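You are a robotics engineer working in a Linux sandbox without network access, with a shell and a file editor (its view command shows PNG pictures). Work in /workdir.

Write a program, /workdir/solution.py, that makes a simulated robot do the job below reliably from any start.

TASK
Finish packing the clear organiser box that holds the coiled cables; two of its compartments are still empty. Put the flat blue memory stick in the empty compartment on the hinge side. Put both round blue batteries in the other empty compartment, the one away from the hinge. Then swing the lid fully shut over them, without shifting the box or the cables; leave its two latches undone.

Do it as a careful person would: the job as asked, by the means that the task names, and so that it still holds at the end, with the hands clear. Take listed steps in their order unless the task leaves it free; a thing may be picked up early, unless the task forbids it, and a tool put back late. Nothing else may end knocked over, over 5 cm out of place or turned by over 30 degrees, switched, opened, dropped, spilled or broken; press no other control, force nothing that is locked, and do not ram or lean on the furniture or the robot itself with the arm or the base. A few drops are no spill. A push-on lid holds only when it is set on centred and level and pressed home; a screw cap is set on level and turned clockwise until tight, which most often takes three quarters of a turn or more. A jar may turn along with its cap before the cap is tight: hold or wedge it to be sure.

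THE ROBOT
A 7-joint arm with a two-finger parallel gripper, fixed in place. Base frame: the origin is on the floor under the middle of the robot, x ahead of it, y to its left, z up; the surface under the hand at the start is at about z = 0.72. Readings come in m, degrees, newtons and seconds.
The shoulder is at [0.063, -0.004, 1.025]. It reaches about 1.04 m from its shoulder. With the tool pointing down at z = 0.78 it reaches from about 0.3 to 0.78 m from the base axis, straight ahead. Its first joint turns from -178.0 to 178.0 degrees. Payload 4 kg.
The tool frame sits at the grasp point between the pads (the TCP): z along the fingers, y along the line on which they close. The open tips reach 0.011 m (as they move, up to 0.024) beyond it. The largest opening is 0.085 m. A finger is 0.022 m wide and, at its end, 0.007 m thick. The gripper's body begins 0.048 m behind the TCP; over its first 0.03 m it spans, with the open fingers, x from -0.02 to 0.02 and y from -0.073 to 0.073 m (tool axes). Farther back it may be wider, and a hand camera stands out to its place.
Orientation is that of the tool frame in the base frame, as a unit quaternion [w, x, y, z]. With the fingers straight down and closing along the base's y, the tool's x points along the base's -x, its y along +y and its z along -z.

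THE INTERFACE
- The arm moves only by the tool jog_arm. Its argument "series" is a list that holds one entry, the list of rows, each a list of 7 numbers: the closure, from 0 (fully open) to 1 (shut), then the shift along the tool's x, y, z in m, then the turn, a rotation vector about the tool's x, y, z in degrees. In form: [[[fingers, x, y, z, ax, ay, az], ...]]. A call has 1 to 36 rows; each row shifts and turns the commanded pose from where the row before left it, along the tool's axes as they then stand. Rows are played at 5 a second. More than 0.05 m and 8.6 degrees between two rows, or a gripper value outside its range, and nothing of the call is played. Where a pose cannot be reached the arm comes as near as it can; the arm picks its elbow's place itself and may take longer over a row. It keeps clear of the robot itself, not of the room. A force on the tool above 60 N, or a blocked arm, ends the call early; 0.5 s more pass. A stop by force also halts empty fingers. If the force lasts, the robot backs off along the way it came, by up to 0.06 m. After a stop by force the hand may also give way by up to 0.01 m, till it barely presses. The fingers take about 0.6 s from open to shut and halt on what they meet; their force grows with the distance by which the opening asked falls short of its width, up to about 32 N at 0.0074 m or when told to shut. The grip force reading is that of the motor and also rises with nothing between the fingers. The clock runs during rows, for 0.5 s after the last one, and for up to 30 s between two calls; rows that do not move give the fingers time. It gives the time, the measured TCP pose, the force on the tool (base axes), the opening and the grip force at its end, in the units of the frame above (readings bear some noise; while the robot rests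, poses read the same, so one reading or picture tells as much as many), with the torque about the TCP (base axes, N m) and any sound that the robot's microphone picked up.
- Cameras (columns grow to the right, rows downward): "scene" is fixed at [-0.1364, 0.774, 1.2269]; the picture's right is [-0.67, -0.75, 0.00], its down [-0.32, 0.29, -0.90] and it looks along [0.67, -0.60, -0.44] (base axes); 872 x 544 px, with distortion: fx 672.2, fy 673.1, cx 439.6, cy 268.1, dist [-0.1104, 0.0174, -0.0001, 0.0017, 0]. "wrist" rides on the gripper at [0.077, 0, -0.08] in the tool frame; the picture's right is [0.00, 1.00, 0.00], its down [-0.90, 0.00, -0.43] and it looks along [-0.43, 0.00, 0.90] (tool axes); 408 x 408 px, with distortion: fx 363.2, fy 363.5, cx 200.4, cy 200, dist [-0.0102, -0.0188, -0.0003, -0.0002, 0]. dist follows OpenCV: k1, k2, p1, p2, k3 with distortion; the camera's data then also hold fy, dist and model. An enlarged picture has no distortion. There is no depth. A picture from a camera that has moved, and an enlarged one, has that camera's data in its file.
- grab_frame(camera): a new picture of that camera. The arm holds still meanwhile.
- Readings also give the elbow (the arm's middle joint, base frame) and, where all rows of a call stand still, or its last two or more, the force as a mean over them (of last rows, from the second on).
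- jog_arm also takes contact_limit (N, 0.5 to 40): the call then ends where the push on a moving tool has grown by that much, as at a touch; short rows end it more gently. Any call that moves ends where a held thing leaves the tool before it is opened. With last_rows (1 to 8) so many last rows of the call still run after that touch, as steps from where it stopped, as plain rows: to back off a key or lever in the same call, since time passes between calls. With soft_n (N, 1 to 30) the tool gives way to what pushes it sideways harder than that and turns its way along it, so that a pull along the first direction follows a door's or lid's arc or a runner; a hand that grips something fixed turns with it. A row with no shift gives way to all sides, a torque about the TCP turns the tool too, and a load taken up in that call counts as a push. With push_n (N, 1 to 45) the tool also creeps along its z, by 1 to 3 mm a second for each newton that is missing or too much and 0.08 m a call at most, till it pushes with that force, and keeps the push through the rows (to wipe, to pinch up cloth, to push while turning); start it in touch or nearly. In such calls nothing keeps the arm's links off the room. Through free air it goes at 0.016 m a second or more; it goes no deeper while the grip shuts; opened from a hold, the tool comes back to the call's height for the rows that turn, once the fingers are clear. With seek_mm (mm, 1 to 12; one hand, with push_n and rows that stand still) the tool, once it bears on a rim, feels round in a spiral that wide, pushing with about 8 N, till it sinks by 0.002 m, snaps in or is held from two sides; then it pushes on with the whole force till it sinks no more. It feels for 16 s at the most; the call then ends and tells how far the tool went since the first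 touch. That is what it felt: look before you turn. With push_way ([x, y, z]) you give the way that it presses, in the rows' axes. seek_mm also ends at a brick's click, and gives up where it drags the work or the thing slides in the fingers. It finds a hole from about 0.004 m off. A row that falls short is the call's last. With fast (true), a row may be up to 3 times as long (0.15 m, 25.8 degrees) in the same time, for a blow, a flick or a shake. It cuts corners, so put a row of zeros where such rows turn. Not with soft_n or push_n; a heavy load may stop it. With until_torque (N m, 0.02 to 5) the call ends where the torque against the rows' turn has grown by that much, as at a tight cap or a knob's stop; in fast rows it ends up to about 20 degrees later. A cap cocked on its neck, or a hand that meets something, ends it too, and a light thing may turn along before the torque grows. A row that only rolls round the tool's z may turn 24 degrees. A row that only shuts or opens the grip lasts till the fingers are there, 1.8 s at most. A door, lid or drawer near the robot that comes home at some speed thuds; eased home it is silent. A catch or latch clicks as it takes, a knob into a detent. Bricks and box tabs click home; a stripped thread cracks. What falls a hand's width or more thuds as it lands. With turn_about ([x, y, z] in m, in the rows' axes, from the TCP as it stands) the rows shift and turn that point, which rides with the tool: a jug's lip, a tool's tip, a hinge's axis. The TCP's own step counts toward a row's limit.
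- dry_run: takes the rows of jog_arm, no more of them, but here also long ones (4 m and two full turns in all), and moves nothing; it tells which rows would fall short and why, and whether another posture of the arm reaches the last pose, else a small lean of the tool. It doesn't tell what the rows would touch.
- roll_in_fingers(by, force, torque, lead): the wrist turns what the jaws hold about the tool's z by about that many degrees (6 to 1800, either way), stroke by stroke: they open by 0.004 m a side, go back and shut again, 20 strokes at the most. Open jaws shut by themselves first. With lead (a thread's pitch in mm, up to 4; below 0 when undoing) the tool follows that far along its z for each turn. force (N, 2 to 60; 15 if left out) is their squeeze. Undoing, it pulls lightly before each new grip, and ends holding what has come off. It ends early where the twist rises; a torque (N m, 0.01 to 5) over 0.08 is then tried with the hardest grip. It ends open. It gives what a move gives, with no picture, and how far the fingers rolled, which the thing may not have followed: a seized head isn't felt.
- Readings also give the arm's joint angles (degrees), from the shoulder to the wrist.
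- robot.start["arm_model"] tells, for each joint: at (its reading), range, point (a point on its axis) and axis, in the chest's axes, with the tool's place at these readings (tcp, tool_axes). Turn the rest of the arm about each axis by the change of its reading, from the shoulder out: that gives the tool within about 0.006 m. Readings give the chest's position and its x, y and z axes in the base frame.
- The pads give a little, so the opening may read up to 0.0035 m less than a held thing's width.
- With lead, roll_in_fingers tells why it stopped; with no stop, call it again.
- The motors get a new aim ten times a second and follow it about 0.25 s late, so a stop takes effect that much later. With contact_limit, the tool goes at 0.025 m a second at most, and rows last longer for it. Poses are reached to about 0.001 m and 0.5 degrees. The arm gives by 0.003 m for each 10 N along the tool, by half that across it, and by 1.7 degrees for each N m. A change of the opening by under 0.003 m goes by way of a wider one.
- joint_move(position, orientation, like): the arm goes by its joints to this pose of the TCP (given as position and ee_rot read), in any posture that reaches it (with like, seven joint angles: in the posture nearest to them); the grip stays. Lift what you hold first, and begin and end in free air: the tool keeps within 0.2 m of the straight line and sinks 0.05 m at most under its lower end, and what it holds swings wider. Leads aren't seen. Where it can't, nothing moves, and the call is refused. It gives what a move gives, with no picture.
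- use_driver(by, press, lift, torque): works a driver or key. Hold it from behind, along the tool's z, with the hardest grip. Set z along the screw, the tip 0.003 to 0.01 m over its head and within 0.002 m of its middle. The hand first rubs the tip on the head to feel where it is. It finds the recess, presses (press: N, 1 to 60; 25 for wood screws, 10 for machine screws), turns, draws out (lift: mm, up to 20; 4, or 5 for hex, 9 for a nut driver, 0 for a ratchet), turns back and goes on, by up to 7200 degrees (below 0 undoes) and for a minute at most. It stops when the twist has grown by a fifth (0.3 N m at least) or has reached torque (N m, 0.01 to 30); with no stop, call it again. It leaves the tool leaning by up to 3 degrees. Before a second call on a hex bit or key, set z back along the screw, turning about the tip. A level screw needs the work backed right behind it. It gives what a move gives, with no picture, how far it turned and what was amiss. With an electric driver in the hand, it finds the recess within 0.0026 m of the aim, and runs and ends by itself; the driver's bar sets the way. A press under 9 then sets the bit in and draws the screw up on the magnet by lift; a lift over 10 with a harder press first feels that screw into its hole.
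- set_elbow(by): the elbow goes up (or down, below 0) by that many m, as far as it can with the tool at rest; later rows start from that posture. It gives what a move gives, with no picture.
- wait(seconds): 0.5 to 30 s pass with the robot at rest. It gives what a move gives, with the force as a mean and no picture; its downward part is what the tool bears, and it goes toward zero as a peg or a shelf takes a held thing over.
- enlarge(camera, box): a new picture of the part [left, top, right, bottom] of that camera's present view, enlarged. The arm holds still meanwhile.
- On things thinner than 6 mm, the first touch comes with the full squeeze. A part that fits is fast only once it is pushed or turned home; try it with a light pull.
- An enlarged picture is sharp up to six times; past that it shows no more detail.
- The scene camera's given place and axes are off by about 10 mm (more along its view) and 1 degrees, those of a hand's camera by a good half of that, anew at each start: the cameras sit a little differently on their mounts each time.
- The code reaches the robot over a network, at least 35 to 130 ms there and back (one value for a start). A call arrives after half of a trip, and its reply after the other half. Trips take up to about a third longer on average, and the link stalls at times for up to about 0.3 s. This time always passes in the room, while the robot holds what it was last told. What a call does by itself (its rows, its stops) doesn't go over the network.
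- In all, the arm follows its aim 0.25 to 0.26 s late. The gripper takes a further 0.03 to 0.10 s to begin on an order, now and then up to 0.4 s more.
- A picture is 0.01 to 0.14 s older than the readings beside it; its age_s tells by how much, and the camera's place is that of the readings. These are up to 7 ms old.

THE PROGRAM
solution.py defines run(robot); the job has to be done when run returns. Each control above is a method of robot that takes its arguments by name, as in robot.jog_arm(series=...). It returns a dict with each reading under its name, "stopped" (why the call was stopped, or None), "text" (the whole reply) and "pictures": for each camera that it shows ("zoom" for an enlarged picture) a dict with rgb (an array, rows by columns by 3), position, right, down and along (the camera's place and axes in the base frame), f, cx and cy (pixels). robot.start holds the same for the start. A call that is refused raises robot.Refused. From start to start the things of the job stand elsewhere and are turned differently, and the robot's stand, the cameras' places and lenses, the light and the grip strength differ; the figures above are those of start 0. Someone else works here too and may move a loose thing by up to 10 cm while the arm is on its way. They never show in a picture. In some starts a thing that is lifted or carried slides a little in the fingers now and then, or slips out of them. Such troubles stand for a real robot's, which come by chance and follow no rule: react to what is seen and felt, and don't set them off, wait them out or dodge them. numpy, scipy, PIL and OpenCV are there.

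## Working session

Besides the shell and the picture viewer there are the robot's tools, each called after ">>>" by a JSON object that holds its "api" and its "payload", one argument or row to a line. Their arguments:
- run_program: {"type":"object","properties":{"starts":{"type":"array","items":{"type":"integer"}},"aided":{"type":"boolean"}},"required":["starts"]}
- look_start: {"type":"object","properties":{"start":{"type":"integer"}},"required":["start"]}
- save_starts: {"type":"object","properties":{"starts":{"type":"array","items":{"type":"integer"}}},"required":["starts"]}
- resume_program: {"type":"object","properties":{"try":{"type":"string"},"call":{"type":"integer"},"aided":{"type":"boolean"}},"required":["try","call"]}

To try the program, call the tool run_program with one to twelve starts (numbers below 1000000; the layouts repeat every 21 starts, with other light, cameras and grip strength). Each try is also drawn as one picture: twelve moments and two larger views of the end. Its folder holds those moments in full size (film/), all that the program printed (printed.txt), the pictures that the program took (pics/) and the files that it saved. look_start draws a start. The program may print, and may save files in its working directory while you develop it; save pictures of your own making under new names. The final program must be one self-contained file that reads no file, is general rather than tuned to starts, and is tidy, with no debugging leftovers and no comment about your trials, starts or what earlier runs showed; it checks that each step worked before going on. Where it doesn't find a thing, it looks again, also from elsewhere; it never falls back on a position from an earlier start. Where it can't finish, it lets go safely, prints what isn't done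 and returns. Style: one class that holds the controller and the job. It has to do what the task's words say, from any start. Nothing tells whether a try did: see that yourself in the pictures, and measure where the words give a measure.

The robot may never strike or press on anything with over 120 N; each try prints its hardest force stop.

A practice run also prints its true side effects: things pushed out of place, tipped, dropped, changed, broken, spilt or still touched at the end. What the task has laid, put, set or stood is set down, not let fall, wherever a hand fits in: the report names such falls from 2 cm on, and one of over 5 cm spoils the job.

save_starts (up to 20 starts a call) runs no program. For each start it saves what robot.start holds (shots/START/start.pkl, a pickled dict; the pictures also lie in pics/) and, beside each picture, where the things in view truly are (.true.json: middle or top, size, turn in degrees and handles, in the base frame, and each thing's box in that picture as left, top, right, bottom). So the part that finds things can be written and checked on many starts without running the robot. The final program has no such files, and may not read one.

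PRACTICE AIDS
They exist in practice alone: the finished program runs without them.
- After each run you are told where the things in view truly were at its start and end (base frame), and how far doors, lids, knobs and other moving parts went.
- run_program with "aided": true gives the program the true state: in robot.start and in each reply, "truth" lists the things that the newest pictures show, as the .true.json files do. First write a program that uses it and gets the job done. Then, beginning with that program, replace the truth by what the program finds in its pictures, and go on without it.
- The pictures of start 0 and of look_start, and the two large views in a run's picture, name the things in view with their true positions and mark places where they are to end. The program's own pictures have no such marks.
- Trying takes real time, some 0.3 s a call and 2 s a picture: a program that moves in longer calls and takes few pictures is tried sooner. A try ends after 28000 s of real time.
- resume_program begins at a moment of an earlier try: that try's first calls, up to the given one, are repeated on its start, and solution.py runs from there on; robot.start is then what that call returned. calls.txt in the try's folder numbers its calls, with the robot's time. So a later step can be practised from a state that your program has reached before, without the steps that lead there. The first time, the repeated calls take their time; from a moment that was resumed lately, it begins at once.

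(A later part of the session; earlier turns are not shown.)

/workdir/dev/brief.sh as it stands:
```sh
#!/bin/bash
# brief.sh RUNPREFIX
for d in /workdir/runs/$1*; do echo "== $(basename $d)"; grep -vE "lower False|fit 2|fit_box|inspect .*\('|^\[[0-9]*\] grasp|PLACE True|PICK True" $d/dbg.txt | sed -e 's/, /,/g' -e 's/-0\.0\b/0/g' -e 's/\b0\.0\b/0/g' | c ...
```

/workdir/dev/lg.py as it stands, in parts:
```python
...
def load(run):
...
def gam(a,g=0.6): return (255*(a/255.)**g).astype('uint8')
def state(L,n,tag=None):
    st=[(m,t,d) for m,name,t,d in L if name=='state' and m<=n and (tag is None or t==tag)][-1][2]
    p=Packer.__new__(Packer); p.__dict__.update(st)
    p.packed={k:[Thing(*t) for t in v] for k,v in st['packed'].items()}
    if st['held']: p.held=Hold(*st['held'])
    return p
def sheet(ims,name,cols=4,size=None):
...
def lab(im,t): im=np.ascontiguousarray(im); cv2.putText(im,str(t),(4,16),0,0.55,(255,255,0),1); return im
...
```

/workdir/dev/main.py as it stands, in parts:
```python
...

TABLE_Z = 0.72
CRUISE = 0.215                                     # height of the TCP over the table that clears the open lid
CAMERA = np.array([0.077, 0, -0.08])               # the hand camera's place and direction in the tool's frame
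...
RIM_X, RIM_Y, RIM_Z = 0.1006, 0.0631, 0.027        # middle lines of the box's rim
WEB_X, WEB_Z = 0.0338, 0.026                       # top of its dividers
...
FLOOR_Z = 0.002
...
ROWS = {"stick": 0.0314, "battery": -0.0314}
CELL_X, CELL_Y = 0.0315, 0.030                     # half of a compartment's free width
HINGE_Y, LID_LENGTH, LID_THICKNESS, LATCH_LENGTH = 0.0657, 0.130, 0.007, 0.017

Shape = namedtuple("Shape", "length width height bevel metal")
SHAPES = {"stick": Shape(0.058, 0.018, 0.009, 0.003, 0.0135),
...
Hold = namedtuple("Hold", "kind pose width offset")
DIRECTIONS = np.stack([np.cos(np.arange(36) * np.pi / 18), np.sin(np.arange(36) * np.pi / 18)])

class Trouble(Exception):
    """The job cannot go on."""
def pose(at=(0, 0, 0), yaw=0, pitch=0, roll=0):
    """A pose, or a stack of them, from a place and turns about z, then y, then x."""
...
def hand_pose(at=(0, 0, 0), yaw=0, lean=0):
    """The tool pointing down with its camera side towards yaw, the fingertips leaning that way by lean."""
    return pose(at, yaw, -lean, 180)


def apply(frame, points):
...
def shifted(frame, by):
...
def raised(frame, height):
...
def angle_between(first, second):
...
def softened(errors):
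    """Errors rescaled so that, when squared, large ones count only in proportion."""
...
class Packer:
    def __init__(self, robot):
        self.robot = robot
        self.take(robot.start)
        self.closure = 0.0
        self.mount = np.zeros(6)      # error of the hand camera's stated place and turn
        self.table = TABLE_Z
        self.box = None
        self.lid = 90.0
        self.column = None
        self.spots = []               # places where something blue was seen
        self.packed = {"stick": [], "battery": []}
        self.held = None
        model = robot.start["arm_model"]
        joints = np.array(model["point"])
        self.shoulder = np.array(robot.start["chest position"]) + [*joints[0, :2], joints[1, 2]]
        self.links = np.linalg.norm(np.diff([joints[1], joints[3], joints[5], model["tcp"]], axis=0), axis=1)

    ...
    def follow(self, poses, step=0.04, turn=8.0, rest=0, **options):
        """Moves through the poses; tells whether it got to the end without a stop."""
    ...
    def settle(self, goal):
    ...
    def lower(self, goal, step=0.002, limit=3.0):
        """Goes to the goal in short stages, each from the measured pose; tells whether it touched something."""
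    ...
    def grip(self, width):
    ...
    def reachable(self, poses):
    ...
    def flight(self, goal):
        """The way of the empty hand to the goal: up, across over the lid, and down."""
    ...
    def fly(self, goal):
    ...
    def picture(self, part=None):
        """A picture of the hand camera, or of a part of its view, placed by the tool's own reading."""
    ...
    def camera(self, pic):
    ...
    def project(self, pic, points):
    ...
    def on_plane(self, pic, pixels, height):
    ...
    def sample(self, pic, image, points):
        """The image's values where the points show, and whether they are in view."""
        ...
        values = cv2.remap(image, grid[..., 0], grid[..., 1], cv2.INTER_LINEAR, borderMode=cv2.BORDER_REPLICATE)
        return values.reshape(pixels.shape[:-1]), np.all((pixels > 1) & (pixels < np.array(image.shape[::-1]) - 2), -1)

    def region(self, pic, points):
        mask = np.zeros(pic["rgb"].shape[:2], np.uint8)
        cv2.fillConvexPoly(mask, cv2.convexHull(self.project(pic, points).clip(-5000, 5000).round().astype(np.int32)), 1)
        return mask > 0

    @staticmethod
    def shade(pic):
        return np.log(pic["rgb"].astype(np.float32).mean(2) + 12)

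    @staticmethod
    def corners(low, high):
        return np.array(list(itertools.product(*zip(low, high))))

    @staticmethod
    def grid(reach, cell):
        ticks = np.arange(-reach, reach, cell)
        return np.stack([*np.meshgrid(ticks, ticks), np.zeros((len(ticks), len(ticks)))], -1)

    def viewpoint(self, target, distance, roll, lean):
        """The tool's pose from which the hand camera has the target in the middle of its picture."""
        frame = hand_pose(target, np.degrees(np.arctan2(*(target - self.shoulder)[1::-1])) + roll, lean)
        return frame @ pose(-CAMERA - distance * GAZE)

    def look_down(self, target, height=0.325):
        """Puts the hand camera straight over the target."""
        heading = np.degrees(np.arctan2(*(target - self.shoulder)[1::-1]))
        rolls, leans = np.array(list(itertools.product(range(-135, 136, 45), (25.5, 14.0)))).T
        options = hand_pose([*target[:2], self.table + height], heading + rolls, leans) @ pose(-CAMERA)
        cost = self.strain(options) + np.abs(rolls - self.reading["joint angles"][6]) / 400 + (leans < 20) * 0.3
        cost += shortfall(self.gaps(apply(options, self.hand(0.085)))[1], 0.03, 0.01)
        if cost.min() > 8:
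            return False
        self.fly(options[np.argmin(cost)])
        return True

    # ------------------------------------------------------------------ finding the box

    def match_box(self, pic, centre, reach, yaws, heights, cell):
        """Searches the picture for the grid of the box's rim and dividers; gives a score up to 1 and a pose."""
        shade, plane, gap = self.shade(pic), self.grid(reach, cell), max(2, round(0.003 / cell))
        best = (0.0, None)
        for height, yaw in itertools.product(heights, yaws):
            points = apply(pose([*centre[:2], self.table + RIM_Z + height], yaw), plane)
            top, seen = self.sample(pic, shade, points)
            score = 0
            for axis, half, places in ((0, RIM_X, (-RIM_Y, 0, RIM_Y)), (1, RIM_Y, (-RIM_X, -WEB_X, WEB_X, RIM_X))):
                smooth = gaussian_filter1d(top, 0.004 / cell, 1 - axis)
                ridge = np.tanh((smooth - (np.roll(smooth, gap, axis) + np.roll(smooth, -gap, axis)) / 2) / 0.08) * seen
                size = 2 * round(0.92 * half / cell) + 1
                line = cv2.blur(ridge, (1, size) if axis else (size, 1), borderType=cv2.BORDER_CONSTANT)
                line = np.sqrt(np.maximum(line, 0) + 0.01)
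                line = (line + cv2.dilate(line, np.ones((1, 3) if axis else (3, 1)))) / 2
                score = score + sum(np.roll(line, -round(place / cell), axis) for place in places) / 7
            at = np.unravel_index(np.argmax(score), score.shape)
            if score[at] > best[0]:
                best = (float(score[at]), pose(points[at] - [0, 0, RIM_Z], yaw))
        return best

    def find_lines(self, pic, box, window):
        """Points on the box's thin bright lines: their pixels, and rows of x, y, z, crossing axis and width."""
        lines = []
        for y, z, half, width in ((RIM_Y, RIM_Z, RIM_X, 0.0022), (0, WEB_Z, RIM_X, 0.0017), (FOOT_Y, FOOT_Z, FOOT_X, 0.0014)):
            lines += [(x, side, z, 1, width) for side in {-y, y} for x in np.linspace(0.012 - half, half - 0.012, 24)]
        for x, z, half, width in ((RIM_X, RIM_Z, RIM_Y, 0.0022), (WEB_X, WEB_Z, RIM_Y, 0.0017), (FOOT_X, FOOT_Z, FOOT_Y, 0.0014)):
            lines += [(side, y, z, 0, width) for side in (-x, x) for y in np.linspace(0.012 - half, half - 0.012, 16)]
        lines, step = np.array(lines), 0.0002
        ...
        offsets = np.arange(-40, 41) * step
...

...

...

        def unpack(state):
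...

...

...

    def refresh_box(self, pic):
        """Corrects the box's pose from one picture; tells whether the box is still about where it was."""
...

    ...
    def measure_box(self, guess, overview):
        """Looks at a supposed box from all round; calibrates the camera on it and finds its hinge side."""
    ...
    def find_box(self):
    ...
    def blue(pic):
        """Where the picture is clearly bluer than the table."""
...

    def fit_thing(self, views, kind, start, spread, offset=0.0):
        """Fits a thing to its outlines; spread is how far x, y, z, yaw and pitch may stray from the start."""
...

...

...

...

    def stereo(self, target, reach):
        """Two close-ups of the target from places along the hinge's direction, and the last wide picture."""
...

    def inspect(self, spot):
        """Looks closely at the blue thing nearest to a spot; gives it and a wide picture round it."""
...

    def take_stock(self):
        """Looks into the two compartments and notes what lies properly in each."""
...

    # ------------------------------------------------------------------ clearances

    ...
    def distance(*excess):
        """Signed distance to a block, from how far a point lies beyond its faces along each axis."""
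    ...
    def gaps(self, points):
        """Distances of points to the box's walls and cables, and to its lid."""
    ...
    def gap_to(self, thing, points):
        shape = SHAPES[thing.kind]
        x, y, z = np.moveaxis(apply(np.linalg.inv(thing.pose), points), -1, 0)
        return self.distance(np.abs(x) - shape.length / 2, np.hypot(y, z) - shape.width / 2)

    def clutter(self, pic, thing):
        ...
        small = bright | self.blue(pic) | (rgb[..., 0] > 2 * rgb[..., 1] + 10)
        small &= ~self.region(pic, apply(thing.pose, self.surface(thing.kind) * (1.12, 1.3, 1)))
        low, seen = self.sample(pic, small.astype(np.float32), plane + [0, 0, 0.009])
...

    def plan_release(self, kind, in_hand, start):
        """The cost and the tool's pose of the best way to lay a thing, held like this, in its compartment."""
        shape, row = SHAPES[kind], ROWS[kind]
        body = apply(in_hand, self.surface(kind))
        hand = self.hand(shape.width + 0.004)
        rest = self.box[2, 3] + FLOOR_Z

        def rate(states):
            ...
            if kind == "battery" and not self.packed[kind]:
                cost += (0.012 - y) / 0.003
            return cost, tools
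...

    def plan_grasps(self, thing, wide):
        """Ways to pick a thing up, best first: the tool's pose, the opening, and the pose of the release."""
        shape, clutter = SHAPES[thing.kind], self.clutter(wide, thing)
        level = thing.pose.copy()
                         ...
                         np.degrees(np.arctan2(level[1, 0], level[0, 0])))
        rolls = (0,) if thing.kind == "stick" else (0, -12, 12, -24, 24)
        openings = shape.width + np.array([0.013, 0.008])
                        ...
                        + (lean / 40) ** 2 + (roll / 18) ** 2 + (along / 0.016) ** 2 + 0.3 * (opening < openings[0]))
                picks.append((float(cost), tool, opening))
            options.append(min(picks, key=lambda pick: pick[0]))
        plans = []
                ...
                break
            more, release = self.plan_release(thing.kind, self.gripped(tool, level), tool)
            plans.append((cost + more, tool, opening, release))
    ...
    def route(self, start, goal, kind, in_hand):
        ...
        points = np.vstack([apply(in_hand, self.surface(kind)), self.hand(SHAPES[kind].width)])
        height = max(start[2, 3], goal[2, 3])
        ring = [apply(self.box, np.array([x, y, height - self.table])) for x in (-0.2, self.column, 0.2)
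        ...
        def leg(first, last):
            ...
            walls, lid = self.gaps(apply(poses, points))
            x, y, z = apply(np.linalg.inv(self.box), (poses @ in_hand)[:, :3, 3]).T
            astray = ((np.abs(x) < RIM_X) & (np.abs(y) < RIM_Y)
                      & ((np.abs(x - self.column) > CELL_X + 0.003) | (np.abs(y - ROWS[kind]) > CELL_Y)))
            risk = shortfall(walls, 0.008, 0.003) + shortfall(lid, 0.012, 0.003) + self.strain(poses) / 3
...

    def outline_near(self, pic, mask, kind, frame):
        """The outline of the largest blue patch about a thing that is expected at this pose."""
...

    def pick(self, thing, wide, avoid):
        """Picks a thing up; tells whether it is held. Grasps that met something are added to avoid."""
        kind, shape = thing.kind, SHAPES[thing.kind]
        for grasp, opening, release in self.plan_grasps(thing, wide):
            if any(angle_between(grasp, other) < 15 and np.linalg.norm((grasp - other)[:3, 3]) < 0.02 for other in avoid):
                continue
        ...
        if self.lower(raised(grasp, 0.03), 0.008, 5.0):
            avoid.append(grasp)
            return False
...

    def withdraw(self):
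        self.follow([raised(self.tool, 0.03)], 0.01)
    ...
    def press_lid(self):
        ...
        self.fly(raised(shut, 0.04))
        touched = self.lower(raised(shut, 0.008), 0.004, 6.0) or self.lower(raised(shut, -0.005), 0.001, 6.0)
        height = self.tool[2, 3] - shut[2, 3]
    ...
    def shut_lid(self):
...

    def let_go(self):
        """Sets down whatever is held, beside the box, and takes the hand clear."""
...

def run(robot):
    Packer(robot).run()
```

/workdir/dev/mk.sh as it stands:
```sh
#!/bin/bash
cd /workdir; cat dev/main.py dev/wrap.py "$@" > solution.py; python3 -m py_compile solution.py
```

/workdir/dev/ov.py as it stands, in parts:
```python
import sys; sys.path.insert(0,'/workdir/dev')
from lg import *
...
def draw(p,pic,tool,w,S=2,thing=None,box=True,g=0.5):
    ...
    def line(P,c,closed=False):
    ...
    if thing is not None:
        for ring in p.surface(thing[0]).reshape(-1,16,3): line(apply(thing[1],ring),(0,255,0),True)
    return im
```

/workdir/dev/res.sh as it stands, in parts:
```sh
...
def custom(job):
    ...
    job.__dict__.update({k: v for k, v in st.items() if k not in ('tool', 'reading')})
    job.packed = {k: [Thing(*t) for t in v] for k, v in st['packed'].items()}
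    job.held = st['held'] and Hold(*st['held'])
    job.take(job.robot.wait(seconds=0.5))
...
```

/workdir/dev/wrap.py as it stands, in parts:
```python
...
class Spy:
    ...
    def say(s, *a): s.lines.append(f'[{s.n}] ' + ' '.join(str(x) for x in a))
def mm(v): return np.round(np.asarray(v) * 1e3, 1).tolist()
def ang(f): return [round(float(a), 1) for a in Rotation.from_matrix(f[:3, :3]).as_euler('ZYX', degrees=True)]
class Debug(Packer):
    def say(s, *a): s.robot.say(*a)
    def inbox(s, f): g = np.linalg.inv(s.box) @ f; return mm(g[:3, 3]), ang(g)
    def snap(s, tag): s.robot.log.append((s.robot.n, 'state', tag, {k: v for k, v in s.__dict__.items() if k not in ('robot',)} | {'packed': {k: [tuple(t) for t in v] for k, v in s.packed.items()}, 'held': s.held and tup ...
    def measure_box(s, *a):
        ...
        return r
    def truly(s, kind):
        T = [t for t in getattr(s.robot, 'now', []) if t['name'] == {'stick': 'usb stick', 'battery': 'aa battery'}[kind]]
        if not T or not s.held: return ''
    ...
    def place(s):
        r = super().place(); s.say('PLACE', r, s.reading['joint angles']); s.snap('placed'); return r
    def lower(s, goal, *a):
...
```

```bash
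cd /workdir && cp dev/main.py dev/main_v1.py && cat > /tmp/ed.py <<'EOF'
s=open('/workdir/dev/main.py').read()
def between(a,b,new):
    global s
    i=s.index(a); j=s.index(b,i); s=s[:i]+new+s[j:]
def rep(a,b,n=1):
    global s
    assert s.count(a)>=1,a
    if n==1: assert s.count(a)==1,(a,s.count(a))
    s=s.replace(a,b)
between('Shape = namedtuple','DIRECTIONS =','''Shape = namedtuple("Shape", "kind length width height bevel metal")
SHAPES = (Shape("stick", 0.058, 0.018, 0.009, 0.003, 0.0135),
          Shape("stick", 0.058, 0.009, 0.018, 0.003, 0.0135),          # standing on its narrow edge
          Shape("battery", 0.050, 0.0143, 0.0143, 0.00715, 0.0115))
Thing = namedtuple("Thing", "shape pose")
''')
rep('''        self.held = None
        model =''','''        self.held = None              # the thing in the fingers, in the tool's frame
        self.source = None            # the tool's pose when it took that thing
        model =''')
between('    @staticmethod\n    def surface(','    @staticmethod\n    def blue(','''    @staticmethod
    def surface(shape, blue_only=False):
        """Points on a thing, or on its blue part, in the thing's frame."""
        ring = np.column_stack([np.cos(np.arange(16) * np.pi / 8), np.sin(np.arange(16) * np.pi / 8)])
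        ring = np.sign(ring.round(6)) * (np.array([shape.width, shape.height]) / 2 - shape.bevel) + ring * shape.bevel
        tail, neck, tip = -shape.length / 2, shape.length / 2 - shape.metal, shape.length / 2
        if shape.kind == "stick":
            slices = [(tail, 0.7), (tail + 0.0027, 1), (neck - 0.0027, 1), (neck, 0.7), (tip, 0.7)]
        else:
            slices = [(tail + 0.0003, 1), (neck, 1), (tip, 1)]
        return np.array([(x, *point * size) for x, size in slices[:len(slices) - blue_only] for point in ring])

    def body(self, thing, scale=1.0):
        return apply(thing.pose, self.surface(thing.shape) * scale)

''')
between('    @staticmethod\n    def blobs(','    def stereo(','''    @staticmethod
    def blobs(mask, pixel):
        """The pixels of each patch in a mask; pixel is the size of one pixel in metres."""
        def kernel(size):
            return np.ones((round(size / pixel) | 1,) * 2, np.uint8)

        mask = cv2.morphologyEx(mask.astype(np.uint8), cv2.MORPH_OPEN, kernel(0.001))
        count, labels = cv2.connectedComponents(cv2.dilate(mask, kernel(0.003)))
        labels = labels * mask
        sizes = np.bincount(labels.ravel(), minlength=count) * pixel ** 2
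        return [np.argwhere(labels == label)[:, ::-1].astype(np.float32) for label in range(1, count) if sizes[label] > 3e-5]

    @staticmethod
    def halves(pixels):
        """Parts the pixels of two things that lie side by side."""
        def cut(angle):
            side = (pixels - pixels.mean(0)) @ (np.cos(angle), np.sin(angle)) > 0
            return pixels[side], pixels[~side]

        return min(map(cut, np.radians(np.arange(0, 180, 2))), key=lambda parts: sum(min(cv2.minAreaRect(part)[1]) for part in parts))

    def patches(self, pic, within=True):
        """The blue patches of about a thing's size: their outlines and their middles on the table."""
        found, pixel = [], (self.camera(pic)[0][2] - self.table) / pic["f"]
        for blob in self.blobs(self.blue(pic) & within, pixel):
            for part in self.halves(blob) if 0.026 < min(cv2.minAreaRect(blob)[1]) * pixel < 0.05 else [blob]:
                outline = cv2.convexHull(part)[:, 0]
                flat = self.on_plane(pic, outline, self.table + 0.007)
                if len(part) * pixel ** 2 > 8e-5 and 1.5e-4 < cv2.contourArea(flat[:, :2].astype(np.float32)) < 3e-3:
                    found.append(Patch(outline, (flat.max(0) + flat.min(0)) / 2))
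        return found

    def behind_lid(self, pic, points):
        """Tells whether the picture shows any of the points through the lid, which washes colours out."""
        return self.box is not None and self.gaps(np.linspace(self.camera(pic)[0], points, 100).reshape(-1, 3))[1].min() < 0.002

    def note_spots(self, pic):
        """Notes where the picture shows something blue, and forgets the places that it shows to be bare."""
        if not pic.get("fixed"):
            self.spots = [spot for spot in self.spots if self.behind_lid(pic, spot)
                          or np.abs((self.project(pic, spot) - (204, 150)) / (150, 100)).max() > 1]
        for _, place in self.patches(pic):
            if 0.25 < np.hypot(*(place - self.shoulder)[:2]) < 0.93:
                self.spots = [spot for spot in self.spots if np.linalg.norm(spot - place) > 0.012] + [place]

    def outline_errors(self, pic, outline, thing, ends_only=False):
        """How far the blue part of a thing overshoots an outline: all round, or at the ends of its middle line."""
        eye, points = apply(np.linalg.inv(thing.pose), self.camera(pic)[0]), self.surface(thing.shape, True)
        if thing.shape.kind == "battery":
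            points = points[points[:, 1] > -1e-6]
            points[:, 0] -= 0.004 * np.sign(points[:, 0]) * (points[:, 1] < 0.004)       # the grazing flanks show no blue
            points = apply(pose(roll=np.degrees(np.arctan2(eye[2], eye[1]))), points)
        directions = DIRECTIONS
        if ends_only:
            points, directions = points[np.abs(points[:, 1]) < 0.003], DIRECTIONS[:, 9::18]
        model = self.project(pic, apply(thing.pose, points))
        return ((model @ directions).max(0) - (outline @ directions).max(0)) * np.linalg.norm(eye) / pic["f"]

    def fit_thing(self, views, start, spread, ends_only=False):
        """Fits a thing to its outlines; spread is how far x, y, z, yaw, pitch and roll may stray from the start."""
        def unpack(state):
            values = state * spread
            return Thing(start.shape, start.pose @ pose(values[:3], *values[3:]))

        def misfit(state):
            return np.concatenate([self.outline_errors(*view, unpack(state), ends_only) for view in views])

        state = least_squares(lambda state: np.r_[softened(misfit(state) / 0.0005) / 2, state], np.zeros(6)).x
        return unpack(state), float(np.sqrt(np.mean(misfit(state) ** 2)))

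    def metal_shows(self, pic, thing):
        """How strongly a bright strip shows where the thing has its metal end."""
        neck = thing.shape.length / 2 - thing.shape.metal
        x, y = np.meshgrid(np.linspace(neck + 0.002, neck + 0.009, 20), np.linspace(-0.0095, 0.0095, 48))
        values, _ = self.sample(pic, self.shade(pic), apply(thing.pose, np.stack([x, y, np.full_like(x, 0.002)], -1)))
        profile = gaussian_filter1d(values.reshape(48, 4, 5).mean(2), 1, 0)
        ground = np.maximum(np.minimum.accumulate(profile), np.minimum.accumulate(profile[::-1])[::-1])
        return (profile - ground)[8:40].mean()

    def identify(self, views, tolerance):
        """The thing that the outlines in two pictures belong to, lying flat or propped up, or None."""
        fits = []
        for shape in SHAPES:
            flat = self.on_plane(*views[0], self.table + shape.height / 2)
            middle, sides, yaw = cv2.minAreaRect((flat[:, :2] * 1000).astype(np.float32))
            frame = pose([*np.divide(middle, 1000), flat[0, 2]], yaw + 90 * (sides[1] > sides[0])) @ pose((shape.metal / 2, 0, 0))
            thing, misfit = self.fit_thing(views, Thing(shape, frame), (0.02, 0.02, 0.0003, 30, 0.3, 0))
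            fits.append((misfit + 0.0003 * (shape.height > shape.width), thing))
        if min(misfit for misfit, _ in fits) > 0.0009:
            for flat_misfit, flat in fits[:]:
                thing, misfit = self.fit_thing(views, flat, (0.02, 0.02, 0.01, 30, 8, 10 * (flat.shape.kind == "stick")))
                if misfit < 0.6 * flat_misfit and thing.pose[2, 3] > flat.pose[2, 3] + 0.004:
                    fits.append((misfit + 0.0004, thing))
        misfit, thing = min(fits, key=lambda fit: fit[0])
        turned = Thing(thing.shape, thing.pose @ pose((-thing.shape.metal, 0, 0), 180))
        if misfit > tolerance:
            return None
        return max(thing, turned, key=lambda option: sum(self.metal_shows(pic, option) for pic, _ in views))

''')
rep('Thing = namedtuple("Thing", "shape pose")\n','Thing = namedtuple("Thing", "shape pose")\nPatch = namedtuple("Patch", "outline place")\n')
between('    def inspect(','    # ------------------------------------------------------------------ clearances','''    @staticmethod
    def nearest(patches, place):
        return min(patches, key=lambda patch: np.linalg.norm(patch.place - place))

    def inspect(self, spot):
        """Looks closely at the blue thing nearest to a spot; gives it and a wide picture round it."""
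        self.grip(1)
        for _ in range(3):
            inward = self.box[:3, 0] * np.sign((self.shoulder - spot) @ self.box[:3, 0])
            if not self.look_down(spot - 0.035 * inward):
                break
            wide = self.picture()
            self.note_spots(wide)
            loose = [patch for patch in self.patches(wide) if not self.is_packed(patch.place)]
            if not loose:
                break
            previous, spot = spot, self.nearest(loose, spot).place
            if np.linalg.norm(spot - previous) > 0.025:
                continue
            pics, wide = self.stereo(spot, 0.04)
            views = [(pic, self.nearest(patches, spot).outline) for pic in pics if (patches := self.patches(pic))]
            thing = self.identify(views, 0.002) if len(views) == 2 else None
            if thing:
                return thing, wide
        return None, None

    def is_packed(self, place):
        return any(self.gap_to(thing, place) < 0.003 for things in self.packed.values() for thing in things)

    def lies_well(self, thing):
        """Tells whether a thing lies in its own compartment, all below the rim."""
        x, y, z = apply(np.linalg.inv(self.box), self.body(thing)).T
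        return (np.abs(x - self.column).max() < CELL_X + 0.005 and np.abs(y - ROWS[thing.shape.kind]).max() < CELL_Y + 0.005
                and z.max() < RIM_Z)

    def seek(self, kind):
        """Finds a thing of this kind that is not packed yet."""
        others = []

        def nearby():
            while (spots := [spot for spot in self.spots if not self.is_packed(spot)
                             and all(np.linalg.norm((spot - other)[:2]) > 0.018 for other in others)]):
                spot = min(spots, key=lambda spot: np.linalg.norm(spot - self.tool[:3, 3]))
                thing, wide = self.inspect(spot)
                if thing and thing.shape.kind == kind:
                    return thing, wide
                others.extend([spot, thing.pose[:3, 3]] if thing else [spot])
            return None

        found = nearby()
        for radii in ((0.58,), (0.7, 0.42)):
            if found is None:
                others.clear()
                found = next(filter(None, (nearby() for _ in self.survey(radii))), None)
        if found is None:
            raise Trouble(f"no further {kind} was found")
        return found

    def take_stock(self):
        """Looks into the two compartments and notes what lies properly in each."""
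        self.grip(1)
        for attempt in range(2):
            target = apply(self.box, np.array([self.column, 0, 0.008]))
            self.look_down(target - 0.035 * self.box[:3, 0])
            pics, wide = self.stereo(target, 0.062)
            if self.refresh_box(wide) or attempt:
                break
            if not self.measure_box(self.box, []):
                self.find_box()
        self.note_spots(wide)
        for kind, row in ROWS.items():
            cell = apply(self.box, self.corners((self.column - CELL_X - 0.002, row - CELL_Y - 0.001, 0.008),
                                                (self.column + CELL_X + 0.002, row + CELL_Y + 0.001, 0.008)))
            first, second = (self.patches(pic, self.region(pic, cell)) for pic in pics)
            things = [self.identify([(pics[0], patch.outline), (pics[1], self.nearest(second, patch.place).outline)], 0.003)
                      for patch in first if second]
            self.packed[kind] = [thing for thing in things if thing and thing.shape.kind == kind and self.lies_well(thing)]

''')
rep('''        shape = SHAPES[thing.kind]
        x, y, z = np.moveaxis(apply(np.linalg.inv(thing.pose), points), -1, 0)
        return self.distance(np.abs(x) - shape.length / 2, np.hypot(y, z) - shape.width / 2)''','''        x, y, z = np.moveaxis(apply(np.linalg.inv(thing.pose), points), -1, 0)
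        return self.distance(np.abs(x) - thing.shape.length / 2, np.hypot(y, z) - thing.shape.width / 2)''')
rep('apply(thing.pose, self.surface(thing.kind) * (1.12, 1.3, 1))','self.body(thing, (1.12, 1.3, 1))')
rep('''    def plan_release(self, kind, in_hand, start):
        """The cost and the tool's pose of the best way to lay a thing, held like this, in its compartment."""
        shape, row = SHAPES[kind], ROWS[kind]
        body = apply(in_hand, self.surface(kind))
        hand = self.hand(shape.width + 0.004)
''','''    def plan_release(self, held, start):
        """The cost and the tool's pose of the best way to lay a held thing in its compartment."""
        shape, in_hand = held
        kind, row = shape.kind, ROWS[shape.kind]
        body, hand = self.body(held), self.hand(shape.width + 0.004)
''')
rep("cost += (0.012 - y) / 0.003","cost += (0.012 - y) / 0.003 + (np.sin(np.radians(yaw)) / 0.2) ** 2")
rep('''    def plan_grasps(self, thing, wide):''','''    def plan_grasps(self, thing, wide, avoid):''')
rep("shape, clutter = SHAPES[thing.kind], self","shape, clutter = thing.shape, self")
rep('if thing.kind == "stick" else (0, -12','if shape.kind == "stick" else (0, -12')
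rep('''                picks.append((float(cost), tool, opening))
''','''                cost += 15 * sum(angle_between(tool, other) < 15 and np.linalg.norm((tool - other)[:3, 3]) < 0.015 for other in avoid)
                picks.append((float(cost), tool, opening))
''')
rep("self.plan_release(thing.kind, self.gripped(tool, level), tool)","self.plan_release(self.gripped(tool, Thing(shape, level)), tool)")
between('    @staticmethod\n    def gripped(','        height = max(start[2, 3], goal[2, 3])','''    @staticmethod
    def gripped(tool, thing):
        """A thing as it sits in the hand when the fingers have shut on it."""
        local = np.linalg.inv(tool) @ thing.pose
        along = local[:3, 0] * (1, 0, 1) / np.hypot(local[0, 0], local[2, 0])
        across = np.array([0, np.sign(local[1, 1]), 0])
        local[:3, :3], local[1, 3] = np.column_stack([along, across, np.cross(along, across)]), 0
        return Thing(thing.shape, local)

    def laden(self, held):
        return np.vstack([self.body(held), self.hand(held.shape.width)])

    def hovering(self, tool, held):
        """The pose over this one at which the hand and what it holds clear the rim."""
        return raised(tool, max(self.table + RIM_Z + 0.015 - apply(tool, self.laden(held))[:, 2].min(), 0.02))

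    def route(self, start, goal, held):
        """A low way from pose to pose for the hand with a thing in it, round the lid and beside the cables."""
        points = self.laden(held)
''')
rep("(poses @ in_hand)[:, :3, 3]).T","(poses @ held.pose)[:, :3, 3]).T")
rep("np.abs(y - ROWS[kind]) > CELL_Y)))","np.abs(y - ROWS[held.shape.kind]) > CELL_Y)))")
between('    def outline_near(','    def withdraw(','''    def outline_near(self, pic, mask, thing, scale):
        """The outline of all the blue in and round the place where a thing is expected."""
        blobs = self.blobs(mask & self.region(pic, self.body(thing, scale)), np.linalg.norm(thing.pose[:3, 3] - self.camera(pic)[0]) / pic["f"])
        return cv2.convexHull(np.vstack(blobs))[:, 0] if blobs else None

    def still_there(self, thing):
        """Tells whether a thing under the hand lies where it was found, as far as the camera can see it."""
        pic = self.picture()
        if self.behind_lid(pic, self.body(thing)):
            return True
        outline = self.outline_near(pic, self.blue(pic), thing, (1.4, 1.7, 1.2))
        if outline is None:
            return False
        seen, misfit = self.fit_thing([(pic, outline)], thing, (0.01, 0.01, 0.001, 10, 1, 0))
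        shift = np.abs(apply(np.linalg.inv(thing.pose), seen.pose[:3, 3]))
        return misfit < 0.002 and shift[0] < 0.006 and shift[1] < 0.003 and angle_between(seen.pose, thing.pose) < 8

    def pick(self, thing, wide, avoid):
        """Picks a thing up; tells whether it is held. Grasps that fail are added to avoid."""
        shape = thing.shape
        for grasp, opening, release in self.plan_grasps(thing, wide, avoid):
            held = self.gripped(grasp, thing)
            lifted, hover = self.hovering(grasp, held), self.hovering(release, held)
            if self.reachable([*self.flight(grasp), lifted, *self.route(lifted, hover, held)[::2], hover, release]):
                break
        else:
            raise Trouble(f"the {shape.kind} lies where the hand cannot take it")
        avoid.append(grasp)
        self.grip(opening)
        self.fly(raised(grasp, 0.1))
        if self.lower(raised(grasp, 0.03), 0.008, 5.0) or not self.still_there(thing):
            return False
        self.settle(raised(grasp, 0.03))
        if not self.lower(raised(grasp, 0.005), 0.003):
            self.lower(raised(grasp, -0.003), 0.001)
        if self.tool[2, 3] > grasp[2, 3] + 0.004:
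            return False
        self.follow([raised(self.tool, 0.0007)])
        self.grip(0)
        if not shape.width - 0.0045 < self.reading["grip_width"] < shape.width + 0.002:
            self.grip(opening)
            return False
        avoid.pop()
        self.held, self.source = self.gripped(self.tool, thing), self.tool
        self.spots = [spot for spot in self.spots if self.gap_to(thing, spot) > 0.005]
        self.follow([self.hovering(self.tool, self.held)], 0.008)
        return self.holding()

    def holding(self):
        if self.held and self.reading["grip_width"] < self.held.shape.width / 2:
            self.spots.append(np.array([*self.tool[:2, 3], self.table + 0.007]))
            self.held = None
        return self.held is not None

    def check_hold(self):
        """Corrects for a slide of the thing in the fingers; gives the last picture taken, or None if it is lost.

        Blue things in the background are told from it by moving the hand.
        """
        mask = True
        for step in ((0, 0, 0), (0, -0.015, 0.005), (0.02, 0, 0.015)):
            self.follow([shifted(self.tool, self.box[:3, :3] @ step)], 0.01, rest=1)
            if not self.holding():
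                return None
            pic, thing = self.picture(), Thing(self.held.shape, self.tool @ self.held.pose)
            mask = mask & self.blue(pic)
            outline = self.outline_near(pic, mask, thing, (1.6, 0.006 / thing.shape.width, 1.5))
            if outline is None or np.abs(self.outline_errors(pic, outline, thing, True)).max() < 0.0017:
                return pic
        thing, _ = self.fit_thing([(pic, outline)], thing, (0.006, 0, 0.006, 0, 10, 0), True)
        self.held = Thing(thing.shape, np.linalg.inv(self.tool) @ thing.pose)
        return pic

    def carry(self, goal):
        """Brings the held thing over a pose; tells whether it is still held."""
        if not self.follow(self.route(self.tool, self.hovering(goal, self.held), self.held), 0.025, 7.0) and self.holding():
            raise Trouble("the arm was stopped on its way: " + self.reading["stopped"])
        return self.holding()

    def release(self, touched):
        if touched:
            self.follow([raised(self.tool, 0.002)])
        width, self.held = self.held.shape.width, None
        self.grip(width + 0.004)
        self.follow([raised(self.tool, 0.03)], 0.004)

    def place(self):
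        """Carries the held thing to its compartment and lays it there, or else puts it back for a new grip."""
        for _ in range(3):
            pic = self.carry(self.plan_release(self.held, self.tool)[1]) and self.check_hold()
            if not pic:
                return
            if not self.box_in_place(pic):
                break
            _, goal = self.plan_release(self.held, self.tool)
            hover = self.hovering(goal, self.held)
            if angle_between(hover, self.tool) > 20:
                continue
            self.follow([hover], 0.008, 4.0, rest=1)
            self.settle(hover)
            touched = self.lower(raised(goal, 0.006)) or self.lower(raised(goal, 0.0018), 0.001)
            if not self.holding():
                return
            if self.tool[2, 3] < goal[2, 3] + 0.008:
                return self.release(touched)
            self.follow([hover], 0.005)
        self.put_back()

    def put_back(self):
        """Sets the held thing down where it was taken."""
        if self.holding() and self.carry(self.source):
            touched = self.lower(raised(self.source, 0.001))
            self.spots.append(np.array([*self.tool[:2, 3], self.table + 0.007]))
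            self.release(touched)

    def pack(self, kind):
        """Makes one attempt to get a further thing of this kind into its compartment."""
        thing, wide = self.seek(kind)
        if self.lies_well(thing):
            self.packed[kind].append(thing)
        elif self.pick(thing, wide, self.failed_grasps):
            self.place()
            self.withdraw()
            self.take_stock()
        else:
            self.withdraw()

''')
rep("        self.source = None  ","        self.failed_grasps = []\n        self.source = None  ")
s=s.replace("    def pick(self, thing, wide, avoid):\n        \"\"\"Picks a thing up; tells whether it is held. Grasps that fail are added to avoid.\"\"\"","    def pick(self, thing, wide):\n        \"\"\"Picks a thing up; tells whether it is held.\"\"\"")
s=s.replace("plan_grasps(thing, wide, avoid)","plan_grasps(thing, wide)").replace("def plan_grasps(self, thing, wide, avoid)","def plan_grasps(self, thing, wide)").replace("for other in avoid)","for other in self.failed_grasps)").replace("avoid.append(","self.failed_grasps.append(").replace("avoid.pop()","self.failed_grasps.pop()").replace("self.pick(thing, wide, self.failed_grasps)","self.pick(thing, wide)")
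rep("        self.failed_grasps = []\n","")
rep("        self.held = None              #","        self.failed_grasps = []\n        self.held = None              #")
rep("touched = self.lower(raised(shut, 0.008), 0.004, 6.0) or self.lower(raised(shut, -0.005), 0.001, 6.0)","touched = self.lower(raised(shut, 0.006), 0.003) or self.lower(raised(shut, -0.005), 0.0006)")
between('    def let_go(','def run(robot)','''    def missing(self):
        """The kinds of the things that are not packed yet, in the task's order."""
        return [kind for kind, count in WANTED.items() for _ in range(count - len(self.packed[kind]))]

    def let_go(self):
        try:
            self.put_back()
        except (Trouble, self.robot.Refused):
            if self.holding():
                self.release(self.lower(raised(self.tool, self.table - self.tool[2, 3])))
        self.withdraw()

    def run(self):
        try:
            self.find_box()
            for _ in range(ATTEMPTS):
                if self.missing():
                    self.pack(self.missing()[0])
            if self.missing():
                raise Trouble("too many attempts failed")
            self.shut_lid()
            print("The stick and both batteries are packed and the lid is shut.")
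        except (Trouble, self.robot.Refused) as trouble:
            undone = [f"packing a {kind}" for kind in self.missing()] + ["shutting the lid"]
            print(f"Stopped: {trouble}. Not done: {', '.join(undone)}.")
            self.let_go()


''')
rep('CELL_X, CELL_Y = 0.0315','WANTED = {"stick": 1, "battery": 2}\nCELL_X, CELL_Y = 0.0315')
rep('TABLE_Z = 0.72\n','ATTEMPTS = 20\nTABLE_Z = 0.72\n')
open('/workdir/dev/main.py','w').write(s)

w=open('/workdir/dev/wrap.py').read()
s=w
between("    def fit_thing(","    def take_stock(",'''    def fit_thing(s, views, start, spread, ends=False):
        t, m = super().fit_thing(views, start, spread, ends); d = np.linalg.inv(start.pose) @ t.pose
        if len(views) == 1 or m < 0.0012: s.say('  fit', len(views), start.shape.kind, mm(d[:3, 3]), ang(d), 'misfit', mm(m), 'SLID' * ends)
        if len(views) == 2: s.fits = getattr(s, 'fits', []) + [mm(m)]
        return t, m
    def identify(s, *a):
        s.fits = []; t = super().identify(*a)
        if t is None or len(s.fits) > 3 or t.shape.height > t.shape.width: s.say('ODD identify', s.fits, t and (t.shape[:3], mm(t.pose[:3, 3]), ang(t.pose)))
        return t
    def outline_near(s, pic, mask, thing, scale):
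        o = super().outline_near(pic, mask, thing, scale)
        if s.held: s.say('  ends', o is not None and mm(s.outline_errors(pic, o, thing, True)), s.truly())
        return o
    def still_there(s, t):
        r = super().still_there(t)
        if not r: s.say('NOT THERE')
        return r
    def box_in_place(s, *a):
        r = super().box_in_place(*a)
        if not r: s.say('BOX NOT IN PLACE')
        return r
    def survey(s, *a):
        s.say('survey', a); return super().survey(*a)
    def put_back(s):
        s.say('PUT BACK'); super().put_back()
    def inspect(s, spot):
        r = super().inspect(spot); s.say('inspect', mm(spot[:2]), r[0] and (r[0].shape.kind, mm(r[0].pose[:3, 3]), ang(r[0].pose))); return r
''')
rep("def truly(s, kind):\n","def truly(s):\n        if not s.held: return ''\n        kind = s.held.shape.kind\n")
between("    def plan_release(","    def pick(",'''    def plan_release(s, held, *a):
        c, tool = super().plan_release(held, *a)
        if not getattr(s, 'quiet', 0) and np.linalg.norm((tool - s.tool)[:2, 3]) < 0.04:
            w, l = s.gaps(apply(tool, s.hand(held.shape.width + 0.004))); b = s.gaps(apply(tool, s.body(held)))[0]
            s.say('release', round(c, 1), s.inbox(tool @ held.pose), 'gaps', mm([w.min(), l.min(), b.min()]))
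        return c, tool
    def release(s, touched):
        s.say('let go', touched, s.inbox(s.tool @ s.held.pose)[0], s.truly()); super().release(touched)
''')
rep("r = super().place(); s.say('PLACE', r, s.reading['joint angles']); s.snap('placed'); return r","super().place(); s.snap('placed')")
rep("""'packed': {k: [tuple(t) for t in v] for k, v in s.packed.items()}, 'held': s.held and tuple(s.held)}""","""'packed': {k: [(tuple(t.shape), t.pose) for t in v] for k, v in s.packed.items()}, 'held': s.held and (tuple(s.held.shape), s.held.pose)}""")
open('/workdir/dev/wrap.py','w').write(s)
s=open('/workdir/dev/lg.py').read()
between("    p.packed={k:","    return p\n",'''    T=lambda t: Thing(Shape(*t[0]) if not isinstance(t[0],str) else SHAPES[0 if t[0]=='stick' else 2],t[1])
    p.packed={k:[T(t) for t in v] for k,v in st['packed'].items()}
    if st['held']: p.held=T(st['held'])
''')
open('/workdir/dev/lg.py','w').write(s)
s=open('/workdir/dev/res.sh').read()
rep("[Thing(*t) for t in v]","[Thing(Shape(*t[0]), t[1]) for t in v]")
rep("Hold(*st['held'])","Thing(Shape(*st['held'][0]), st['held'][1])")
open('/workdir/dev/res.sh','w').write(s)
s=open('/workdir/dev/ov.py').read()
rep("p.surface(thing[0])","p.surface(thing.shape)")
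open('/workdir/dev/ov.py','w').write(s)
EOF
python3 /tmp/ed.py && dev/mk.sh && python3 -m pyflakes dev/main.py 2>&1 | head; grep -n "SHAPES\[" dev/main.py
cat > /tmp/t5.py <<'EOF'
import sys; sys.path.insert(0,'/workdir/dev')
from ov import *
import time
# offline: stock pictures and in-hand pictures of earlier runs
for r in ['016_start0','016_start1','016_start2','016_start4','016_start8','015_start3']:
    L=load(r); P=pics(L)
    for n,name,tag,st in L:
        if name=='state' and tag=='stock':
            p=state(L,n); ns=[m for m,nm,_,_ in L if nm=='enlarge' and m<=n][-2:]; ps=[P[m] for m in ns]; out=[]; t0=time.time()
            for kind,row in ROWS.items():
                cell = apply(p.box, p.corners((p.column - CELL_X - 0.002, row - CELL_Y - 0.001, 0.008),(p.column + CELL_X + 0.002, row + CELL_Y + 0.001, 0.008)))
                a,b=(p.patches(pic,p.region(pic,cell)) for pic in ps)
                for pa in a:
                    v=[(ps[0],pa.outline),(ps[1],p.nearest(b,pa.place).outline)]; t=p.identify(v,.003)
                    if t is None: out.append('None'); continue
                    T=[x for m,nm,_,o in L if m==ns[-1] and nm!='state' for x in o['truth'] if x['name'] in('aa battery','usb stick')]
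                    x=min(T,key=lambda x:np.linalg.norm(x['centre']-t.pose[:3,3]))
                    e=np.concatenate([p.outline_errors(*w,t) for w in v])
                    out.append('%s%d %s m%.1f %s'%(t.shape.kind[0],t.shape.width*1e3,((x['centre']-t.pose[:3,3])@t.pose[:3,:3]*1e3).round().astype(int),e.std()*1e3,p.lies_well(t)))
            print(r,n,*out,'%.1fs'%(time.time()-t0))
EOF
python3 /tmp/t5.py
```

```text
python3.13: No module named pyflakes
016_start0 67 s18 [-1  0  3] m0.2 True 1.9s
016_start0 117 s18 [-1  0  3] m0.2 True b14 [-1 -1  2] m0.5 True 3.0s
016_start0 186 s18 [-1  1  3] m0.3 True b14 [0 0 2] m0.4 True b14 [-1  0  2] m0.5 True 6.6s
016_start1 76 s9 [-13   1   3] m0.3 False 0.6s
016_start2 82 s18 [0 0 3] m0.4 True 1.6s
016_start2 140 s18 [-1  0  3] m0.2 True b14 [-1  0  2] m0.5 True 2.3s
016_start2 194 s18 [-1  0  3] m0.4 True b14 [-1  0  2] m0.5 True b14 [0 0 2] m0.5 True 5.4s
016_start4 64 s18 [ 0 -1  3] m0.2 True 1.5s
016_start4 138 s18 [-1 -1  2] m0.3 True b14 [0 1 2] m0.5 True 4.0s
016_start8 70 s18 [-1  0  2] m0.3 True 1.2s
016_start8 120 s18 [-1  0  3] m0.3 True b14 [0 1 2] m0.5 True 8.8s
016_start8 193 s18 [-1 -1  2] m0.2 True b14 [ 0 -1  2] m0.4 True b14 [-1  1  2] m0.5 True 6.6s
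```

```bash
cd /workdir && python3 - <<'EOF'
import sys; sys.path.insert(0,'/workdir/dev')
from ov import *
ims=[]
for r,n in (('016_start1',76),('016_start0',186),('016_start8',193)):
    L=load(r);P=pics(L); ns=[m for m,nm,_,_ in L if nm=='enlarge' and m<=n][-1:]; ims+=[lab(gam(P[m]['rgb']),r) for m in ns]
sheet(ims,'s',3)
EOF
```

```text
(no output)
```

View /workdir/v/s.png

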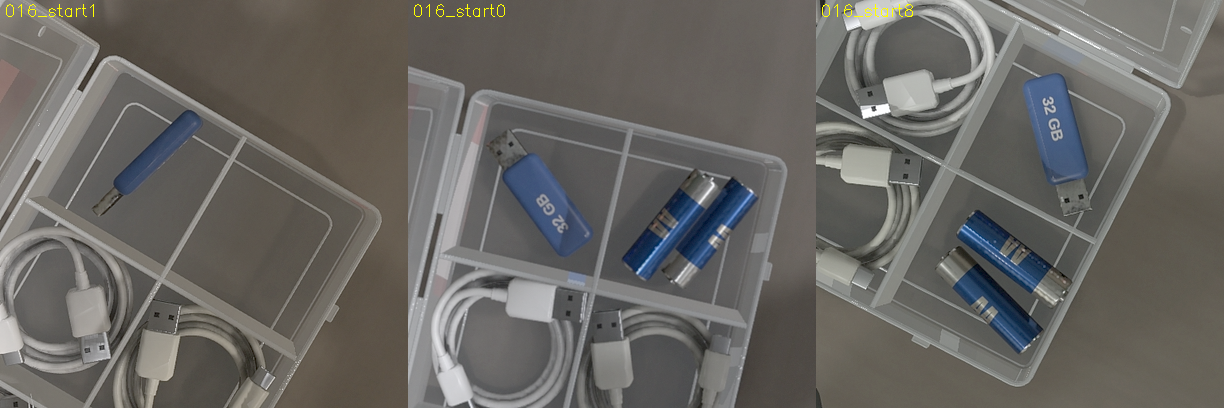

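```bash
cd /workdir && cat > /tmp/ed.py <<'EOF'
import sys
class F:
    def __init__(s,p): s.p='/workdir/dev/'+p; s.s=open(s.p).read()
    def between(s,a,b,new):
        i=s.s.index(a); j=s.s.index(b,i); s.s=s.s[:i]+new+s.s[j:]; s.save()
    def rep(s,a,b):
        assert s.s.count(a)==1,(a,s.s.count(a)); s.s=s.s.replace(a,b); s.save()
    def save(s): open(s.p,'w').write(s.s)
EOF
cp /tmp/ed.py dev/ed.py; python3 - <<'EOF'
import sys; sys.path.insert(0,'/workdir/dev')
from ed import F
m=F('main.py')
m.rep('''        fits = []
        for shape in SHAPES:
            flat = self.on_plane(*views[0], self.table + shape.height / 2)
''','''        fits = []
        inside = np.abs(apply(np.linalg.inv(self.box), self.on_plane(*views[0], self.table).mean(0))[:2]) < (RIM_X, RIM_Y)
        for shape in SHAPES:
            flat = self.on_plane(*views[0], self.table + FLOOR_Z * inside.all() + shape.height / 2)
''')
m.between('''        turned = Thing(thing.shape''','''    def stereo(''','''        return self.right_way_round(thing, [pic for pic, _ in views]) if misfit < tolerance else None

    def right_way_round(self, thing, pics):
        """The thing with its metal end on the side where metal shows and no wall of the box is in the way."""
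        def likelihood(option):
            end = np.linspace(option.shape.length / 2 - option.shape.metal, option.shape.length / 2, 14)[:, None] * (1, 0, 0)
            x, y, z = apply(np.linalg.inv(self.box), apply(option.pose, end)).T
            cells = np.column_stack([np.digitize(x, (-RIM_X, -WEB_X, WEB_X, RIM_X)), np.digitize(y, (-RIM_Y, 0, RIM_Y))])
            cells[(np.abs(x) > RIM_X) | (np.abs(y) > RIM_Y)] = 0
            blocked = (cells[0] != cells[-4]).any() and z.max() < RIM_Z - 0.005
            return sum(self.metal_shows(pic, option) for pic in pics) - blocked

        return max(thing, Thing(thing.shape, thing.pose @ pose((-thing.shape.metal, 0, 0), 180)), key=likelihood)

''')
m.between("        def likelihood(option):","        return max(thing, Thing(","""        def likelihood(option):
            end = (option.shape.length / 2 - np.linspace(0.004, option.shape.metal, 8))[:, None] * (1, 0, 0)
            blocked = self.gaps(apply(option.pose, end))[0].min() < -0.0005
            return sum(self.metal_shows(pic, option) for pic in pics) - blocked

""")
w=F('wrap.py')
w.rep("    def outline_near(","""    def right_way_round(s, thing, pics):
        t = super().right_way_round(thing, pics); o = Thing(t.shape, t.pose @ pose((-t.shape.metal, 0, 0), 180))
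        T = [x for x in s.robot.now if x['name'] in ('usb stick', 'aa battery')]
        e = min(((x['centre'] - t.pose[:3, 3]) @ t.pose[:3, :3] for x in T), key=np.linalg.norm, default=np.zeros(3))
        v = [round(float(sum(s.metal_shows(p, k) for p in pics)), 2) for k in (t, o)]
        s.say('WRONG' if np.abs(e).max() > 0.003 else 'WEAK' if v[0] - v[1] < 0.1 else '  metal', t.shape.kind, v, mm(e)); return t
    def outline_near(""")
EOF
python3 /tmp/t5.py | cut -c1-120 | sed -n '3,5p;12p'; sed -i 's/lower False|/lower False|  metal|/' dev/brief.sh; dev/mk.sh
```

```text
016_start0 186 s18 [0 1 1] m0.2 True b14 [-1  0  0] m0.4 True b14 [-1  0  0] m0.5 True 4.3s
016_start1 76 s9 [-1 -1  1] m0.2 True 1.0s
016_start2 82 s18 [0 0 1] m0.3 True 1.4s
016_start8 193 s18 [-1 -1  1] m0.2 True b14 [0 0 0] m0.4 True b14 [-1  1  0] m0.5 True 10.4s
```

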